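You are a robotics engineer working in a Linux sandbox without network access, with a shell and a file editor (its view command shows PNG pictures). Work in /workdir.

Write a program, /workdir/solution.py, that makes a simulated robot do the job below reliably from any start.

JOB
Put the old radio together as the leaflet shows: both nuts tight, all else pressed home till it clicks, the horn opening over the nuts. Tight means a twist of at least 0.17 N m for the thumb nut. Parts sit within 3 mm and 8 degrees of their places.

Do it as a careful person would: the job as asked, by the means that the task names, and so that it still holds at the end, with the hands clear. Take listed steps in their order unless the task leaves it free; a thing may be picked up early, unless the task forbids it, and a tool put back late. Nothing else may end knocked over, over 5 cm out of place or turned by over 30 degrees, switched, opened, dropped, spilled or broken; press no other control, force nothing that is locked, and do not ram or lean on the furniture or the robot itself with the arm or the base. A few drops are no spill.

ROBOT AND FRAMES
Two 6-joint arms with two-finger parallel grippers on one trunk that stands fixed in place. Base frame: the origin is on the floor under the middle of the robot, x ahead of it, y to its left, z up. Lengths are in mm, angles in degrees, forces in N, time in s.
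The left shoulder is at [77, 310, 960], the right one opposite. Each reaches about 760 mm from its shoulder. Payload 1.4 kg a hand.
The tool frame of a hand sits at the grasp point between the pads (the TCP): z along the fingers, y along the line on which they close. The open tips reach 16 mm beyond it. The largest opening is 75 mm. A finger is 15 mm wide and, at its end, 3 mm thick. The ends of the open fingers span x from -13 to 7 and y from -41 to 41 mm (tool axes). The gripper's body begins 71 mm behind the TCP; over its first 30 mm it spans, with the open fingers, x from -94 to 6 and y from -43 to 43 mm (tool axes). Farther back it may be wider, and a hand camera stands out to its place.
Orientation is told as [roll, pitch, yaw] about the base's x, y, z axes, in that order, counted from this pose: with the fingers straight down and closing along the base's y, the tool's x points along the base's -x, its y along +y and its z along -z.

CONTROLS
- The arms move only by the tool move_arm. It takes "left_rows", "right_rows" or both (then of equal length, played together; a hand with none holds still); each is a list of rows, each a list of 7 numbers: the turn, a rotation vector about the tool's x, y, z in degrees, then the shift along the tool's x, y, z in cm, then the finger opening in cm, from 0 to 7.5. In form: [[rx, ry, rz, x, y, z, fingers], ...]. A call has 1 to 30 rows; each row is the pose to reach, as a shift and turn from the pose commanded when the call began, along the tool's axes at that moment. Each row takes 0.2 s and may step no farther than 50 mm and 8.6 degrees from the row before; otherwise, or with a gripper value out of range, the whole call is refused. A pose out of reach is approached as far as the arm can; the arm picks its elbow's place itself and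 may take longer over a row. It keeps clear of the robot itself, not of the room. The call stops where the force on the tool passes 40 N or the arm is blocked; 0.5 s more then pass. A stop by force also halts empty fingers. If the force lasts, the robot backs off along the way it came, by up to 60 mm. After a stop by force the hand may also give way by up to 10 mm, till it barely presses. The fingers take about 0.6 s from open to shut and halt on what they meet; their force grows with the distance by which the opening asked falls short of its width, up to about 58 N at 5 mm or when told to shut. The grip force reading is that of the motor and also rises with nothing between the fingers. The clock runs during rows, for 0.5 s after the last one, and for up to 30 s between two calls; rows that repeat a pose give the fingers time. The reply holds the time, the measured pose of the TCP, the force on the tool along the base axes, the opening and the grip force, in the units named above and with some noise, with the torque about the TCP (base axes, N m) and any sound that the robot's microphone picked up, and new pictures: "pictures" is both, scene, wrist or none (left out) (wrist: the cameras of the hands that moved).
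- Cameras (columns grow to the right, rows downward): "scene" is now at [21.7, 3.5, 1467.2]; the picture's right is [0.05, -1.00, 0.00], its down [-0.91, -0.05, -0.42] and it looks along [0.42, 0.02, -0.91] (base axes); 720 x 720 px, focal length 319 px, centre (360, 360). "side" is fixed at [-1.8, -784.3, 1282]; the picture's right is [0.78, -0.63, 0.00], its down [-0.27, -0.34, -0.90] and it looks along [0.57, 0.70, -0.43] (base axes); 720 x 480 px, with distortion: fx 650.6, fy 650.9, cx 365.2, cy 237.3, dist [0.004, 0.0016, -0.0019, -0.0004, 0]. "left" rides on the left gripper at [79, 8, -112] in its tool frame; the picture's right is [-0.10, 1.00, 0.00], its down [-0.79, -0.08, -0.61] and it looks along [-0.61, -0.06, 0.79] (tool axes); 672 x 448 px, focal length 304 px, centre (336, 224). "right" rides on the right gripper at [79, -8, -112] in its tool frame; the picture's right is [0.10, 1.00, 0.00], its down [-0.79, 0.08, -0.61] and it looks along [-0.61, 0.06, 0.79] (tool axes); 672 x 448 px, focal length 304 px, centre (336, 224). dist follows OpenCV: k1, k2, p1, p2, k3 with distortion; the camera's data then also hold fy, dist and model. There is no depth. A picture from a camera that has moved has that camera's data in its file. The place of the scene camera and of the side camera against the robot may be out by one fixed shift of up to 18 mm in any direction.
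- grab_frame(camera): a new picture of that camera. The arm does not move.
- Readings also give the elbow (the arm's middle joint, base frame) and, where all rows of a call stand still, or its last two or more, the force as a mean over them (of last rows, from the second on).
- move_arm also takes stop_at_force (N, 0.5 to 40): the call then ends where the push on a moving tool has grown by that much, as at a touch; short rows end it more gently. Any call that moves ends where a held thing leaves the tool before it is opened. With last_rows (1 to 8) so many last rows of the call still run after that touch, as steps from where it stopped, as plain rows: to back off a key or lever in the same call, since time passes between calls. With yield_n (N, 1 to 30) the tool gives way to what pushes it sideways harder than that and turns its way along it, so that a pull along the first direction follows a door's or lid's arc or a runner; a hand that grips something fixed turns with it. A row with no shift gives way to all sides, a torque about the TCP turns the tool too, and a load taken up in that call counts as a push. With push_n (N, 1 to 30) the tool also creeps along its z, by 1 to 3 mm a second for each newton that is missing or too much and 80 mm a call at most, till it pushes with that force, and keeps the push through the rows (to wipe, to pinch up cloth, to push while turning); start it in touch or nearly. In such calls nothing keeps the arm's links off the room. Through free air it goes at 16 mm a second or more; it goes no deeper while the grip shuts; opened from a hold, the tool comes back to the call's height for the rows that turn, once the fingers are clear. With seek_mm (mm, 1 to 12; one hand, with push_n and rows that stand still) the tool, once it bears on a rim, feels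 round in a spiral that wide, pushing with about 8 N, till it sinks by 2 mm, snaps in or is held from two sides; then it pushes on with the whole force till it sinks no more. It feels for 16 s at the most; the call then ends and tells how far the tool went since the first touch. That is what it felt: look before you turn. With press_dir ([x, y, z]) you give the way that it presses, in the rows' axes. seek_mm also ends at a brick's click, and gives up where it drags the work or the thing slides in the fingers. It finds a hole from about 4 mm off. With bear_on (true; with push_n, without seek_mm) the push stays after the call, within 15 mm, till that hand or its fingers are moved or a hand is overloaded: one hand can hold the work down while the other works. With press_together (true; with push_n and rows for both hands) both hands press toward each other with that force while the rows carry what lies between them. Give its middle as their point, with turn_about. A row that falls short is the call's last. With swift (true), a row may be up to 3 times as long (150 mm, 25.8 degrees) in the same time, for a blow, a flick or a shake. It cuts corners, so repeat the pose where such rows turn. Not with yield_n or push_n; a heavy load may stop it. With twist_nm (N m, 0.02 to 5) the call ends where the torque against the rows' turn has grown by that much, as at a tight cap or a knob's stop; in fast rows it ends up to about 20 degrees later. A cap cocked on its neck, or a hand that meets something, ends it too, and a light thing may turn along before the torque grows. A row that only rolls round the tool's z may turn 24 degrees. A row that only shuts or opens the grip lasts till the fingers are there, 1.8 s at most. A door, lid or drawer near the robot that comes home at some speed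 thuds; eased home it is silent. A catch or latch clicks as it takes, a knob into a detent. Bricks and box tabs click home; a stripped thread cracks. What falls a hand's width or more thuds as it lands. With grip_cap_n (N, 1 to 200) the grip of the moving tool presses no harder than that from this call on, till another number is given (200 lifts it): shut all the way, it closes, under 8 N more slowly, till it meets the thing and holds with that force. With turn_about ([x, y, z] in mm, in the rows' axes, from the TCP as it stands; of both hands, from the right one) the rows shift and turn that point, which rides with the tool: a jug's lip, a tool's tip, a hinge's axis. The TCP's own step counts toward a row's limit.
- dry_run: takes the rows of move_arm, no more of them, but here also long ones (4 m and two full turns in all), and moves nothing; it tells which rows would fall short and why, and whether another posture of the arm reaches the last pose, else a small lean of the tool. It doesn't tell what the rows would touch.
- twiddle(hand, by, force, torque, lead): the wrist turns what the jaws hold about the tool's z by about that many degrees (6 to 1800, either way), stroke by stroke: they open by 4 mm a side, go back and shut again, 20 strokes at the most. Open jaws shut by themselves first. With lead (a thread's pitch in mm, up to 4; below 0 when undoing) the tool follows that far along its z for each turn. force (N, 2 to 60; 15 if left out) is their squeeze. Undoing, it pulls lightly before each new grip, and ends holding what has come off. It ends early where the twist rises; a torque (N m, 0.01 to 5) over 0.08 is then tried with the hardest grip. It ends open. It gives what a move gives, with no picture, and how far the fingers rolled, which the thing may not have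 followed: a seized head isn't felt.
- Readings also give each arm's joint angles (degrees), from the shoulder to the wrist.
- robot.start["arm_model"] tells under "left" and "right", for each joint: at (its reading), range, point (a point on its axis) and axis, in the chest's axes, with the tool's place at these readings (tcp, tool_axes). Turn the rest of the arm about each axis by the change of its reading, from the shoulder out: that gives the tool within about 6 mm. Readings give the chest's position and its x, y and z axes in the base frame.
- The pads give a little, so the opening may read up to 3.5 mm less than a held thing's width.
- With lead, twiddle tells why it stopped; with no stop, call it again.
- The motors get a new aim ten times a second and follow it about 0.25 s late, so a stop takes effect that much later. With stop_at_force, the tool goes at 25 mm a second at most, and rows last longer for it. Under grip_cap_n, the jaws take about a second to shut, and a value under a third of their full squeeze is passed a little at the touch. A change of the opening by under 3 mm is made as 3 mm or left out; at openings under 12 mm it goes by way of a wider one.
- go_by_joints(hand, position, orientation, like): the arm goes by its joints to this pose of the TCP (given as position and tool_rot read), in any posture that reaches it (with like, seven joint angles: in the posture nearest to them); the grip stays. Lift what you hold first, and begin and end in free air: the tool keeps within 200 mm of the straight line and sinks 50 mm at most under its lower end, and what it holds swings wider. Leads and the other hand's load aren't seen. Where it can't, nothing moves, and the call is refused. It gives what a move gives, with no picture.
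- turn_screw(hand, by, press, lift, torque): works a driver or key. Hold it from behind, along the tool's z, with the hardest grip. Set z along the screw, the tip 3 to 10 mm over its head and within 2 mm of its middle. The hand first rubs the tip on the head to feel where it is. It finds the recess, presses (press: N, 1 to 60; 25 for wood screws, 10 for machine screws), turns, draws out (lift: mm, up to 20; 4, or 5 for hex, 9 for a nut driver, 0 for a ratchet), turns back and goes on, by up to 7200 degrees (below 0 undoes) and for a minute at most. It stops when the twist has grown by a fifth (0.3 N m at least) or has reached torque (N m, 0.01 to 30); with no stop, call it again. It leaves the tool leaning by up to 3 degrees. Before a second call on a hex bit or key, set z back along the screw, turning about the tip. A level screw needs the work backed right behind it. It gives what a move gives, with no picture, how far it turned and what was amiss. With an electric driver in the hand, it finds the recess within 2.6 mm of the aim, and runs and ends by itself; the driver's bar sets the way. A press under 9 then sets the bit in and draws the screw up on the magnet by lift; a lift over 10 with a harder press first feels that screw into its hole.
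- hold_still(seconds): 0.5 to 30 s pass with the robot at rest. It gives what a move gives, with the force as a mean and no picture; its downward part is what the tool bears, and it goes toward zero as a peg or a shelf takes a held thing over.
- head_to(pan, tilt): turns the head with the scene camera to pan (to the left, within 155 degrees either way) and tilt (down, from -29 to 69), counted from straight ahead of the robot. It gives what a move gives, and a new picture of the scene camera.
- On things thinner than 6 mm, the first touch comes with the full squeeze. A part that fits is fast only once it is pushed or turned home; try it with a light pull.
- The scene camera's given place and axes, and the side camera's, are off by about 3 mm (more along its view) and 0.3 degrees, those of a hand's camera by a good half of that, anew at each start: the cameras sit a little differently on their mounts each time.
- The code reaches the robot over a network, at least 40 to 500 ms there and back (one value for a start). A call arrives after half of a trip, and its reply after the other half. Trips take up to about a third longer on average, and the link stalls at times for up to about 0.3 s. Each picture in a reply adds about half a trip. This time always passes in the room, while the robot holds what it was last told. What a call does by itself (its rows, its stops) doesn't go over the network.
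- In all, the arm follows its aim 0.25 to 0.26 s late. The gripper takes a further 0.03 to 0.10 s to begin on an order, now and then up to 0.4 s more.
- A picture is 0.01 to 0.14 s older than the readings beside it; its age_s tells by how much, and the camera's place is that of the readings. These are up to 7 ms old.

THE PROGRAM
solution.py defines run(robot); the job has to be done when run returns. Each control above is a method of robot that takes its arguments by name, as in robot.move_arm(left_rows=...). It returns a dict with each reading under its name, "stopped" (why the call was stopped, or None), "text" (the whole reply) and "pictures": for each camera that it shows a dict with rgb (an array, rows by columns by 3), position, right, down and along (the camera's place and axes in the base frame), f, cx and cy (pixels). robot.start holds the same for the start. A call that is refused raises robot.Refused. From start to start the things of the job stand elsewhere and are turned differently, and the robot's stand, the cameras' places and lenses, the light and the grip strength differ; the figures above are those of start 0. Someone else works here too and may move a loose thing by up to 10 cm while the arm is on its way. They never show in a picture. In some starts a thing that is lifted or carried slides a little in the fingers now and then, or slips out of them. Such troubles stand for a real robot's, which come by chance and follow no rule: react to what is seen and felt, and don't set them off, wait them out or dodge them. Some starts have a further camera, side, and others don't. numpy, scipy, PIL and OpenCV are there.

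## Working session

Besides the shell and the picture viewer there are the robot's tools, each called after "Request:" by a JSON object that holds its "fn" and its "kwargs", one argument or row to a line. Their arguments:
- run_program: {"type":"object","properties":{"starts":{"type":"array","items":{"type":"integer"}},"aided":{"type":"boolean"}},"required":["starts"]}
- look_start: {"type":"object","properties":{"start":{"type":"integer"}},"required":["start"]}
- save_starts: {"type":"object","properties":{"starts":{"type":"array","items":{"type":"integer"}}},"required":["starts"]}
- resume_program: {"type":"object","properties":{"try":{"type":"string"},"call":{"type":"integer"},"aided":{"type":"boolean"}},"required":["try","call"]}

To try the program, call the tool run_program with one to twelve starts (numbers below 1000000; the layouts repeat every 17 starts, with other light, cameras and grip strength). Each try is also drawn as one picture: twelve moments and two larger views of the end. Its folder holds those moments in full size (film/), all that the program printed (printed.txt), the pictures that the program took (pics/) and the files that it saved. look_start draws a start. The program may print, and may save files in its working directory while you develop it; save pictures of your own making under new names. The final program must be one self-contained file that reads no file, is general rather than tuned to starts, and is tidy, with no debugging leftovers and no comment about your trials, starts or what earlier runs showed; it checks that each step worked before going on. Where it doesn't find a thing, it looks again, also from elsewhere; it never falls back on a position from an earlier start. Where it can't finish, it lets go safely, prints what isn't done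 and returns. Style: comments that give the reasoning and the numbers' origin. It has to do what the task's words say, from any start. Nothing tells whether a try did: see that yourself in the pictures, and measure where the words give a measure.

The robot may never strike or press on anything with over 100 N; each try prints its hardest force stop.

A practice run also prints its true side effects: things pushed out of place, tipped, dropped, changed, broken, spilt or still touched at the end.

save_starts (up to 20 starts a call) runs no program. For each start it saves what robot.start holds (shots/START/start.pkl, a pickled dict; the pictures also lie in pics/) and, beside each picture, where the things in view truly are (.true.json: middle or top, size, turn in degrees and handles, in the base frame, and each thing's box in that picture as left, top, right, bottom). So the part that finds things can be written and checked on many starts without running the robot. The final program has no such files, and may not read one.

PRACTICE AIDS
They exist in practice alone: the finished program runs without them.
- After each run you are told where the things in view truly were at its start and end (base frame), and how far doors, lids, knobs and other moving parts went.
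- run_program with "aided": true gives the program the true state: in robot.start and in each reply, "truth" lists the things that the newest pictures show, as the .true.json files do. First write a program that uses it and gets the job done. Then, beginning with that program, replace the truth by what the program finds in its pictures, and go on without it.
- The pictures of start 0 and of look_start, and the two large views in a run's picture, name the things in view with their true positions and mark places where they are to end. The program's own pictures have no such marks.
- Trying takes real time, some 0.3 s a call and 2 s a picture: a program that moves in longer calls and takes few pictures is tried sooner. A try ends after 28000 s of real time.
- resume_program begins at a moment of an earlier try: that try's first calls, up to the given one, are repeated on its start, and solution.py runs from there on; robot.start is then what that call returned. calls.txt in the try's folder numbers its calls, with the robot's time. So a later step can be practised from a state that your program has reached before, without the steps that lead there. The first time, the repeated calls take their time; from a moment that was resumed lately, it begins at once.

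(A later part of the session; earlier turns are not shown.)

```bash
cd /workdir; ls; ls src dev; wc -l src/*; cat dev/build.sh; cat src/a_geometry.py src/b_models.py
```

```text
dev
pics
runs
shots
solution.py
src
src_016
src_018
start0
v
dev:
base.py
benches.pkl
build.sh
cab.pkl
cab2.pkl
cabfit.py
colours.pkl
ex2.py
ex_common.py
hornfit.py
kin0.py
kinfit.py
kinfit2.py
kinfit3.py
lib.py
looks.py
mock.py
mont.py
par.py
partviews.py
pv.pkl
pvshow.py
replay.py
shapefit.py
sub.py
t1.py
t10.py
t11.py
t12.py
t13.py
t14.py
t15.py
t16.py
t17.py
t2.py
t20.py
t21.py
t22.py
t23.py
t24.py
t25.py
t26.py
t27.py
t28.py
t29.py
t3.py
t30.py
t31.py
t4.py
t5.py
t6.py
t7.py
t8.py
t9.py
tools.py
x1.py
x2.py
x3.py
x4.py
x5.py
x6.py
x7.py
x8.py

src:
a_geometry.py
b_models.py
c_vision.py
d_arm.py
e_bench.py
f_plan.py
g_work.py
z_debug.py
   280 src/a_geometry.py
   205 src/b_models.py
   274 src/c_vision.py
   288 src/d_arm.py
   483 src/e_bench.py
   315 src/f_plan.py
   617 src/g_work.py
   134 src/z_debug.py
  2596 total
#!/bin/bash
# build.sh [experiment file]  : debug build;   build.sh final : tidy build
cd /workdir
if [ "$1" = final ]; then cat src/[a-y]_*.py | grep -v '^ *TRACE(' > solution.py
else cat src/[a-y]_*.py src/z_debug.py $1 > solution.py; fi
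python -m py_compile solution.py && rm -rf __pycache__ && wc -l solution.py
import copy
import itertools
from collections import namedtuple

import cv2
import numpy as np
from numpy.lib.stride_tricks import sliding_window_view
from scipy import ndimage
from scipy.optimize import least_squares
from scipy.spatial import ConvexHull
from scipy.spatial.distance import cdist
from scipy.spatial.transform import Rotation

# ---------------------------------------------------------------------------------------------
# Poses. All are 4 x 4 matrices (or stacks of them), in mm and degrees.
# ---------------------------------------------------------------------------------------------

X, Y, Z = np.eye(3)


def unit(v):
    return v / (np.linalg.norm(v, axis=-1, keepdims=True) + 1e-12)


def pose(rot=None, at=(0, 0, 0)):
    rot, at = np.eye(3) if rot is None else np.asarray(rot), np.asarray(at, float)
    T = np.zeros(np.broadcast_shapes(rot.shape[:-2], at.shape[:-1]) + (4, 4))
    T[..., :3, :3], T[..., :3, 3], T[..., 3, 3] = rot, at, 1
    return T


def shift(v):
    return pose(at=v)


def turn(axis, degrees=1.0, about=(0, 0, 0)):
    """A turn by the rotation vector axis * degrees that leaves the point `about` in place."""
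    vector = np.radians(np.asarray(degrees, float)[..., None] * axis)
    rot = Rotation.from_rotvec(vector.reshape(-1, 3)).as_matrix().reshape(vector.shape + (3,))
    return pose(rot, about - rot @ np.asarray(about, float))


def turn_of(T):
    rot = T[..., :3, :3]
    vector = Rotation.from_matrix(rot.reshape(-1, 3, 3)).as_rotvec(degrees=True)
    return vector.reshape(rot.shape[:-1])


def rigid(T):
    """The pose rid of rounding errors, which would grow where it is used on itself."""
    return pose(Rotation.from_matrix(T[:3, :3]).as_matrix(), T[:3, 3])


def inv(T):
    back = np.swapaxes(T[..., :3, :3], -1, -2)
    return pose(back, -(back @ T[..., :3, 3:])[..., 0])


def carry(T, points):
    """Points (n x 3, or one point) given in the frame T, in T's parent frame."""
    points = np.asarray(points, float)
    if points.ndim == 1:
        return T[..., :3, :3] @ points + T[..., :3, 3]
    return points @ np.swapaxes(T[..., :3, :3], -1, -2) + T[..., None, :3, 3]


def swing(a, b, about=(0, 0, 0)):
    """The shortest turn that takes direction a to direction b."""
    axis = np.cross(a, b)
    return turn(unit(axis), np.degrees(np.arctan2(np.linalg.norm(axis), a @ b)), about)


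def angle(a, b):
    return np.degrees(np.arccos(np.clip((unit(a) * unit(b)).sum(-1), -1, 1)))


def line(A, B, step=8.0, turn_step=4.0):
    """Poses on the straight way from A (left out) to B."""
    way, vector = B[:3, 3] - A[:3, 3], turn_of(B @ inv(A))
    n = int(np.ceil(max(np.linalg.norm(way) / step, np.linalg.norm(vector) / turn_step, 1e-6)))
    share = np.arange(1, n + 1) / n
    return pose(turn(vector, share)[:, :3, :3] @ A[:3, :3], A[:3, 3] + share[:, None] * way)


def grid(*axes):
    return np.array(list(itertools.product(*axes)), float)


def spaced(low, high, step):
    return np.linspace(low, high, int(np.ceil((high - low) / step)) + 1)


# ---------------------------------------------------------------------------------------------
# Shapes. One description of a thing serves to find it in pictures and to keep clear of it.
# ---------------------------------------------------------------------------------------------

WOOD, BRASS, BLACK, CHROME, RED, GREEN, BLUE, BROWN, CREAM, WHITE, PANEL, PINE = range(12)


class Shape:
    """A union of lathed solids, blocks and pipes.

    skin:    surface points with their colours.
    hoops:   circles on curved faces (centre, axis, radius, radial and axial part of the
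             normal), from which the outline for any viewpoint follows.
    creases: points on edges (point, tangent, the normals on either side, and whether it shows
             from everywhere; a gentle bend shows only as part of the outline).
    """

    def __init__(self, fine=1.0):
        self.fine = fine
        self.skin, self.hoops, self.creases, self.solids = [], [], [], []

    def _circle(self, T, r, z, step):
        a = np.linspace(0, 2 * np.pi, max(8, int(2 * np.pi * r / step)), endpoint=False)
        out = np.c_[np.cos(a), np.sin(a), 0 * a] @ T[:3, :3].T
        return T[:3, 3] + z * T[:3, 2] + r * out, out

    def _paint(self, points, colour):
        self.skin.append(np.c_[points, np.full(len(points), colour)])

    def _crease(self, T, r, z, one=(0, 1), other=(0, 1), sharp=True):
        points, out = self._circle(T, r, z, 2 * self.fine)
        normals = [n[0] * out + n[1] * T[:3, 2] for n in (one, other)]
        self.creases.append(np.column_stack([points, np.cross(T[:3, 2], out), *normals,
                                             np.full(len(points), sharp)]))

    def ring(self, centre, inner, outer, colour):
        """A ring painted on a level face."""
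        for skin in self.skin:
            r = np.linalg.norm(skin[:, :3] - centre, axis=1)
            skin[(inner <= r) & (r <= outer), 3] = colour
        for r in (inner, outer):
            if r:
                self._crease(shift(centre), r, 0)
        return self

    def lathe(self, profile, T=pose()):
        """profile: (radius, height, colour of the face that begins there), anticlockwise."""
        corners = np.array([p[:2] for p in profile], float)
        sides = np.roll(corners, -1, 0) - corners
        normals = unit(np.c_[sides[:, 1], -sides[:, 0]])
        for i, (corner, side, normal) in enumerate(zip(corners, sides, normals)):
            if corner[0] == 0 and side[0] == 0:
                continue
            n = int(np.ceil(np.linalg.norm(side) / self.fine))
            for k, (r, z) in enumerate(corner + (np.arange(n)[:, None] + 0.5) / n * side):
                self._paint(self._circle(T, r, z, self.fine)[0], profile[i][2])
                if normal[0] > 0.05 and k % 2 == 0:
                    self.hoops.append([np.r_[T[:3, 3] + z * T[:3, 2], T[:3, 2], r, normal]])
            before, colour = normals[i - 1], profile[i][2]
            bend = before[0] * normal[1] - before[1] * normal[0]
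            # In chrome the mirror image jumps even at a gentle bend.
            sharp = bend > 0.8 or colour != profile[i - 1][2] or colour == CHROME
            if corner[0] > 0 and (sharp or bend > 0):
                self._crease(T, *corner, before, normal, sharp)

        def distance(points):
            p = carry(inv(T), points)
            p = np.c_[np.hypot(p[:, 0], p[:, 1]), p[:, 2]]
            near, inside = np.full(len(p), np.inf), np.zeros(len(p), bool)
            for corner, side in zip(corners, sides):
                if corner[0] == 0 and side[0] == 0:
                    continue
                d = p - corner
                along = np.clip(d @ side / (side @ side), 0, 1)
                near = np.minimum(near, np.hypot(*(d - along[:, None] * side).T))
                if side[1]:
                    share = d[:, 1] / side[1]
                    level = (d[:, 1] >= 0) != (d[:, 1] >= side[1])
                    inside ^= level & (d[:, 0] < share * side[0])
            return np.where(inside, -near, near)

        self.solids.append(distance)
        return self

    def block(self, low, high, colour, rounded=0.0, edged=True):
        low, high = np.array(low, float), np.array(high, float)
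        for k, side in itertools.product(range(3), (low, high)):
            self._paint(grid(*[[side[i]] if i == k else spaced(low[i], high[i], self.fine)
                               for i in range(3)]), colour)
        low, high = low + rounded, high - rounded
        for k, a, b in itertools.product(range(3), (-1, 1), (-1, 1)):
            tangent, one, other = np.roll(np.eye(3), -k, 0) * [[1], [a], [b]]
            half = (high - low) / 2
            points = (low + high) / 2 + (one + other) * half
            points = points + spaced(-half[k], half[k], 2 * self.fine)[:, None] * tangent
            store, rest = ((self.hoops, np.r_[tangent, rounded, 1, 0]) if rounded
                           else (self.creases, np.r_[tangent, one, other, 1]))
            if edged:
                store.append(np.c_[points, np.tile(rest, (len(points), 1))])

        def distance(points):
            d = np.maximum(low - points, points - high)
            return np.linalg.norm(np.maximum(d, 0), axis=1) + np.minimum(d.max(1), 0) - rounded

        self.solids.append(distance)
        return self

    def pipe(self, knots, colour):
        """knots: (x, y, z, radius) along its middle line."""
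        knots, balls = np.array(knots, float), []
        for a, b in zip(knots, knots[1:]):
            length, axis = np.linalg.norm(b[:3] - a[:3]), unit(b[:3] - a[:3])
            for k, along in enumerate(spaced(0, length, self.fine)):
                ball = a + (b - a) * along / length
                self._paint(self._circle(shift(ball[:3]) @ swing(Z, axis), ball[3], 0,
                                         self.fine)[0], colour)
                if k % 2 == 0:
                    balls.append(ball)
                    self.hoops.append([np.r_[ball[:3], axis, ball[3], 1, (a[3] - b[3]) / length]])

        def distance(points):
            near = np.full(len(points), np.inf)
            for ball in balls:
                near = np.minimum(near, np.linalg.norm(points - ball[:3], axis=1) - ball[3])
            return near

        self.solids.append(distance)
        return self

    def done(self):
        skin = np.vstack(self.skin)
        skin = skin[self.distance(skin[:, :3]) > -0.3]
        self.points, self.colours = skin[:, :3], skin[:, 3].astype(int)
        self.normals = unit(np.stack([self.distance(self.points + d) - self.distance(self.points - d)
                                      for d in 0.2 * np.eye(3)], 1))
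        self.hoops = np.vstack(self.hoops or [np.zeros((0, 9))])
        self.creases = np.vstack(self.creases or [np.zeros((0, 13))])
        self.low, self.high = self.points.min(0), self.points.max(0)
        self.middle = (self.low + self.high) / 2
        self.radius = np.linalg.norm(self.points - self.middle, axis=1).max()
        cells = np.floor(self.points / (6 * self.fine))
        self.sparse = self.points[np.unique(cells, axis=0, return_index=True)[1]]
        self.table = None
        return self

    def distance(self, points):
        return np.min([solid(points) for solid in self.solids], 0)

    def quick_distance(self, points):
        """The same from a table that reaches 24 mm round the shape; farther out a lower bound."""
        step, origin = 1.5 * self.fine, self.low - 24
        if self.table is None:
            axes = [np.arange(a, b + 24 + step, step) for a, b in zip(origin, self.high)]
            cells = np.stack(np.meshgrid(*axes, indexing="ij"), -1)
            self.table = self.distance(cells.reshape(-1, 3)).reshape(cells.shape[:3])
        index = (points - origin) / step
        inside = np.clip(index, 0, np.array(self.table.shape) - 1)
        near = ndimage.map_coordinates(self.table, inside.T, order=1)
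        beyond = np.linalg.norm(index - inside, axis=1) * step
        return np.where(beyond > 0, np.hypot(near, beyond), near)

    def sunk(self, other, T):
        """The share of another shape, at the pose T in this one's frame, that lies within it."""
        return np.mean(self.quick_distance(carry(T, other.sparse)) < 0)

    def edges(self, eye):
        """The edge points seen from `eye`, each with the normal of its plane through the eye."""
        centre, axis, (r, radial, axial) = self.hoops[:, :3], self.hoops[:, 3:6], self.hoops[:, 6:].T
        up = ((eye - centre) * axis).sum(1)
        level = eye - centre - up[:, None] * axis
        cos = (r - axial * up / radial) / (np.linalg.norm(level, axis=1) + 1e-9)
        some, sin = np.abs(cos) < 1, np.sqrt(np.clip(1 - cos ** 2, 0, 1))
        points, normals = [], []
        for side in (-1, 1):
            out = cos[:, None] * unit(level) + side * sin[:, None] * np.cross(axis, unit(level))
            points.append((centre + r[:, None] * out)[some])
            normals.append((radial[:, None] * out + axial[:, None] * axis)[some])
        point, tangent, one, other = np.split(self.creases[:, :12], 4, 1)
        ray = unit(eye - point)
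        faces = ((ray * one).sum(1) > 0.03).astype(int) + ((ray * other).sum(1) > 0.03)
        shown = (faces == 1) | (faces == 2) & (self.creases[:, 12] > 0)
        points.append(point[shown])
        normals.append(np.cross(tangent, ray)[shown])
        points, normals = np.vstack(points), np.vstack(normals)
        depths = np.r_[0, 1.5 + np.linspace(0, 1, 12 * round(self.fine) ** 2) ** 2 * 1.6 * self.radius]
        rays = points[:, None] + depths[:, None] * unit(eye - points)[:, None]
        seen = self.quick_distance(rays.reshape(-1, 3)).reshape(len(points), -1).min(1) > -0.45
        return points[seen], normals[seen]


# ---------------------------------------------------------------------------------------------
# The radio. Its sizes were measured in hand-camera pictures.
# The cabinet's frame lies in the middle of its panel: x toward the valves, y toward the coils.
# A part's frame lies at the end that goes in first, with z along the way that it comes out.
# ---------------------------------------------------------------------------------------------

PANEL_HEIGHT = 64
VALVE_SOCKETS = [(42, 135), (42, 75), (42, 15), (42, -45)]
HORN_SOCKET = (40, -122)
COIL_SOCKETS = [(-42, 140), (-42, 92)]
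DIALS = [(-42, 35), (-42, -30)]
STUDS = [(-42, -88.4), (-42, -146.4)]


def cabinet_shape():
    shape = Shape(2).block((-80, -170, -12), (80, 170, 0), PANEL)
    shape.block((-84, -174, -54), (84, 174, -12), BROWN, edged=False)
    shape.block((-89, -179, -PANEL_HEIGHT), (89, 179, -54), BROWN, edged=False)
    for at, colour in zip(VALVE_SOCKETS, (RED, WHITE, BRASS, WHITE)):
        shape.ring((*at, 0), 13.6, 21.2, colour)
    shape.ring((*HORN_SOCKET, 0), 21, 26.2, BRASS)
    for ((x, y), colour), pin in itertools.product(zip(COIL_SOCKETS, (GREEN, BLUE)), (-9, 9)):
        shape.ring((x + pin, y, 0), 2.7, 7.6, colour)
    for at, radius, colour in zip(DIALS, (22.1, 14.2), (BROWN, CREAM)):
        shape.ring((*at, 0), 0, radius, colour)
    for at in DIALS:
        shape.lathe([(0, 0, BRASS), (3, 0, BRASS), (3, 12, BRASS), (0, 13, BRASS)], shift((*at, 0)))
    for at in STUDS:
        shape.lathe([(r, z, BRASS) for r, z in [(0, 0), (7, 0), (7, 2.8), (5.8, 4), (3, 4), (3, 14.3),
                                                (0, 15)]], shift((*at, 0)))
    return shape.done()


def holder_shape():
    """Its top is hardly lighter than the table, so its shaded sides and its holes must tell."""
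    shape = Shape(2).block((-35, -60, 0), (35, 60, 20), PINE)
    for skin in shape.skin:
        skin[skin[:, 2] < 19, 3] = BROWN
    for x, y in grid((-9, 9), (-29, 29)):
        shape.ring((x, y, 20), 0, 3, BROWN)
    return shape.done()


def link_shape():
    shape = Shape().block((-38, -8.9, 0), (38, 8.9, 2), BRASS)
    shape.block((-7.9, -6.9, 2), (7.9, 6.9, 17.6), BLACK, rounded=1.5)
    return shape.ring((-29, 0, 2), 0, 4, BLACK).ring((29, 0, 2), 0, 4, BLACK).done()


def nut_shape():
    return Shape().lathe([(0, 0, BRASS), (6, 0, BRASS), (6, 5, BRASS), (12.4, 5, BRASS),
                          (12.4, 17, BRASS), (3, 17, BLACK), (0, 17, BLACK)]).done()


def knob_shape(skirt, colour):
    return Shape().lathe([(0, 0, colour), (skirt, 0, colour), (skirt, 2.7, colour),
                          (12.4, 3.5, colour), (12.4, 20.3, colour), (11, 23, colour),
                          (7, 23, BRASS), (0, 23, BRASS)]).done()


def valve_shape(colour):
    bulb = [(12.3, 22.4), (16.5, 40), (16.5, 57.6), (10.8, 69.3), (10.8, 81.5), (7, 86.2), (0, 87)]
    return Shape().lathe([(0, 0, BLACK), (12.8, 0, BLACK), (12.8, 22.3, colour)]
                         + [(r, z, colour) for r, z in bulb]).done()


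def coil_shape(colour):
    shape = Shape().block((-8, -16, 11.5), (8, 16, 27.4), BLACK, rounded=1.5)
    shape.lathe([(14, -7, colour), (25.5, -7, colour), (25.5, 7, colour), (14, 7, colour)],
                shift((0, 0, 51)) @ turn(Y, 90))
    for y in (-9, 9):
        shape.lathe([(0, 0, BRASS), (1.4, 0.6, BRASS), (2, 2, BRASS), (2, 12.5, BRASS),
                     (0, 12.5, BRASS)], shift((0, y, 0)))
    return shape.done()


def horn_shape():
    """The bell opens along x."""
    shape = Shape(2).lathe([(0, 0, BRASS), (19.8, 0, BRASS), (19.8, 27.5, BRASS), (0, 27.5, BRASS)])
    shape.pipe([(x, 0, z, r) for x, z, r in [
        (0, 27, 6.6), (0, 52, 7.1), (-1.4, 59, 7.3), (-5.4, 65, 7.4), (-34.3, 94.2, 8.4),
        (-38.6, 100.6, 8.7), (-40, 108, 9), (-40, 138.5, 10.3), (-37.7, 145.6, 10.6),
        (-31.4, 149.5, 10.9), (-27, 150, 11.2)]], BLACK)
    flare = [(0, -30), (9, -30), (11.2, -27), (13.4, -6), (19.3, 9), (26.8, 22), (38.6, 32.6)]
    rim = [(53, 42), (56, 42), (56, 45.3)]
    return shape.lathe([(r, z, BLACK) for r, z in flare] + [(r, z, BRASS) for r, z in rim]
                       + [(53, 45.3, BLACK), (0, 45.3, BLACK)], shift((0, 0, 150)) @ turn(Y, 90)).done()


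def pinches(width, middle, closing, in_tool=(0, 0, 4), cost=0.0):
    """The grips that close along `closing` on the part's point `middle`, from every side.

    That point comes to lie at `in_tool`. Each row: the tool's pose in the part, width, cost.
    """
    frame = shift(middle) @ swing(Y, unit(np.array(closing) + [1e-6, 0, 0]))
    tools = frame @ turn(Y, np.arange(0, 360, 10)) @ shift(-np.array(in_tool))
    return [(T, width, cost) for T in tools]


def around(axis, start, degrees):
    return [carry(turn(axis, d), start) for d in degrees]


class Kind:
    """A sort of part: its shape, how it may lie on the table and how it may be gripped.

    fold:  how many turns about its z leave it looking the same (24 stands for round).
    downs: for each way that it may lie, roughly which of its directions points down. The first
           so many are `usual` and it may be laid down so; the others come only from a fall.
    """

    def __init__(self, name, shape, colour, fold, downs, grips=(), usual=1):
        self.name, self.shape, self.colour, self.round = name, shape, colour, fold == 24
        self.spins, self.usual = turn(Z, np.arange(fold) * 360 / fold), usual
        # The share of its edges that a true fit finds at the least. Chrome shows few of its own,
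        # and a coil's ring makes up half of them whichever way its base points.
        self.least = {CHROME: 0.38, GREEN: 0.62, BLUE: 0.62}.get(colour, 0.5)
        # Against a neighbour it may lean any way: 36 directions are at most 20 degrees from any.
        up = np.linspace(-0.97, 0.97, 7 if self.round else 36)
        ways = carry(turn(Z, 137.5 * np.arange(len(up))) @ turn(Y, np.degrees(np.arccos(up))), Z)
        leans = [swing(way, -Z) @ shift(-shape.middle) for way in ways]
        self.leans = [shift(-carry(T, shape.points)[:, 2].min() * Z) @ T for T in leans]
        faces = ConvexHull(shape.points).equations
        self.rests = []
        for down in downs:
            # It settles on the face of its hull that lies that way from its middle.
            depth = -(faces[:, :3] @ shape.middle + faces[:, 3])
            face = np.argmax(faces[:, :3] @ np.array(down, float) / depth)
            tilt = swing(unit(faces[face, :3] + [1e-6, 0, 0]), -Z)
            self.rests.append(shift(depth[face] * Z) @ tilt @ shift(-shape.middle))
        if grips:
            self.grips, self.widths, self.costs = map(np.array, zip(*grips))

    def lying(self, at, step, rests=None):
        """Its poses on the table at `at`, turned in steps of so many degrees."""
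        poses = []
        for rest in self.rests if rests is None else rests:
            span = 360 / len(self.spins) if abs(rest[2, 2]) > 0.99 else 360
            poses += list(shift(at) @ turn(Z, np.arange(0, span, step)) @ rest)
        return np.array(poses)


# Low parts are taken with the very tips, so that these stay 3 mm clear of what lies below.
TIPS = (2, 0, 9)


def valve_kind(name, colour):
    # Its ends are too short to forgive a miss of some mm.
    grips = (pinches(33, (0, 0, 49), Y) + pinches(21.6, (0, 0, 77), Y, TIPS, 3.0)
             + pinches(25.6, (0, 0, 11), Y, TIPS, 2.0))
    return Kind(name, valve_shape(colour), colour, 24, [(1, 0, -0.5), -Z], grips, 2)


def knob_kind(name, skirt, colour):
    return Kind(name, knob_shape(skirt, colour), colour, 24, [-Z, Z, X],
                pinches(24.8, (0, 0, 14), Y, TIPS))


def coil_kind(name, colour):
    grips = pinches(16, (0, 0, 21), X, TIPS, 0.5) + pinches(14, (0, 0, 70), X, cost=0.5)
    grips += pinches(32, (0, 0, 19), Y, (2, 0, 12), 0.5) + pinches(32, (0, 0, 14), Y, (2, 0, 12), 1.0)
    for slant in (-40, -20, 0, 20, 40):
        grips += pinches(51, (0, 0, 51), carry(turn(X, slant), Y), (2, 0, 12), abs(slant) / 60)
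    # With one finger in the ring the hand may stand any way round, which helps in a corner.
    for out in around(X, Z, range(-110, 111, 10)):
        grips += pinches(14, 51 * Z + 18.5 * out, out, (2, 0, 12), 2.5)
    return Kind(name, coil_shape(colour), colour, 2, [X, Y], grips)


def horn_kind():
    grips = []
    for closing in around(Z, Y, range(0, 360, 15)):
        grips += pinches(14, (0, 0, 44), closing, (-2, 0, 2))
        grips += pinches(15.8, (-17, 0, 77), carry(turn(Y, -45), closing), (-2, 0, 2), 0.5)
        grips += pinches(19.3, (-40, 0, 122), closing, (-4, 0, -2), 1.0)
        grips += pinches(22.5, (-31, 0, 148), carry(turn(Y, 70), closing), (-2, 0, 2), 1.0)
        grips += pinches(26, (-19, 0, 150), carry(turn(Y, 90), closing), (-2, 0, 2), 2.5)
    downs = [(1, 0, 0.4), (-0.03, 0, -1), (1, 0, -0.5), Y, -Y]
    return Kind("horn", horn_shape(), BLACK, 1, downs, grips, 3)


CABINET = cabinet_shape()
HOLDER = Kind("coil holder", holder_shape(), BROWN, 2, [-Z])
LINK = Kind("link", link_shape(), BRASS, 2, [-Z, Y, (0.3, 0, 1)],
            pinches(13.8, (0, 0, 12.5), Y, TIPS) + pinches(15.8, (0, 0, 12.5), X, TIPS))
NUT = Kind("thumb nut", nut_shape(), BRASS, 24, [-Z, Z, (1, 0, 0.1)],
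           pinches(24.8, (0, 0, 12), Y, (1, 0, 9)))
BROWN_KNOB, CREAM_KNOB = knob_kind("brown knob", 24, BROWN), knob_kind("cream knob", 16, CREAM)
RED_VALVE, GOLD_VALVE = valve_kind("red valve", RED), valve_kind("gold valve", BRASS)
SILVER_VALVE = valve_kind("silver valve", CHROME)
GREEN_COIL, BLUE_COIL = coil_kind("green coil", GREEN), coil_kind("blue coil", BLUE)
HORN = horn_kind()
PARTS = [LINK, NUT, NUT, BROWN_KNOB, CREAM_KNOB, RED_VALVE, SILVER_VALVE, GOLD_VALVE, SILVER_VALVE,
         GREEN_COIL, BLUE_COIL, HORN]


# Where each of these goes, in the leaflet's order: its socket, how far above the panel its lower
# end sits when home and when it first meets rim or pin, and its turn about the upright.
SEATS = ([(np.mean(STUDS, 0), 4, 15, 90)] + [(at, 6, 16, 0) for at in STUDS]
         + [(at, 0, 13, 0) for at in DIALS] + [(at, -11.5, 0, 0) for at in VALVE_SOCKETS]
         + [(at, -11.5, 0, 90) for at in COIL_SOCKETS] + [(HORN_SOCKET, -11.5, 0, 180)])
DEPTHS = [meets - home for _, home, meets, _ in SEATS]
SEATS = [shift((*at, home)) @ turn(Z, degrees) for at, home, _, degrees in SEATS]
```

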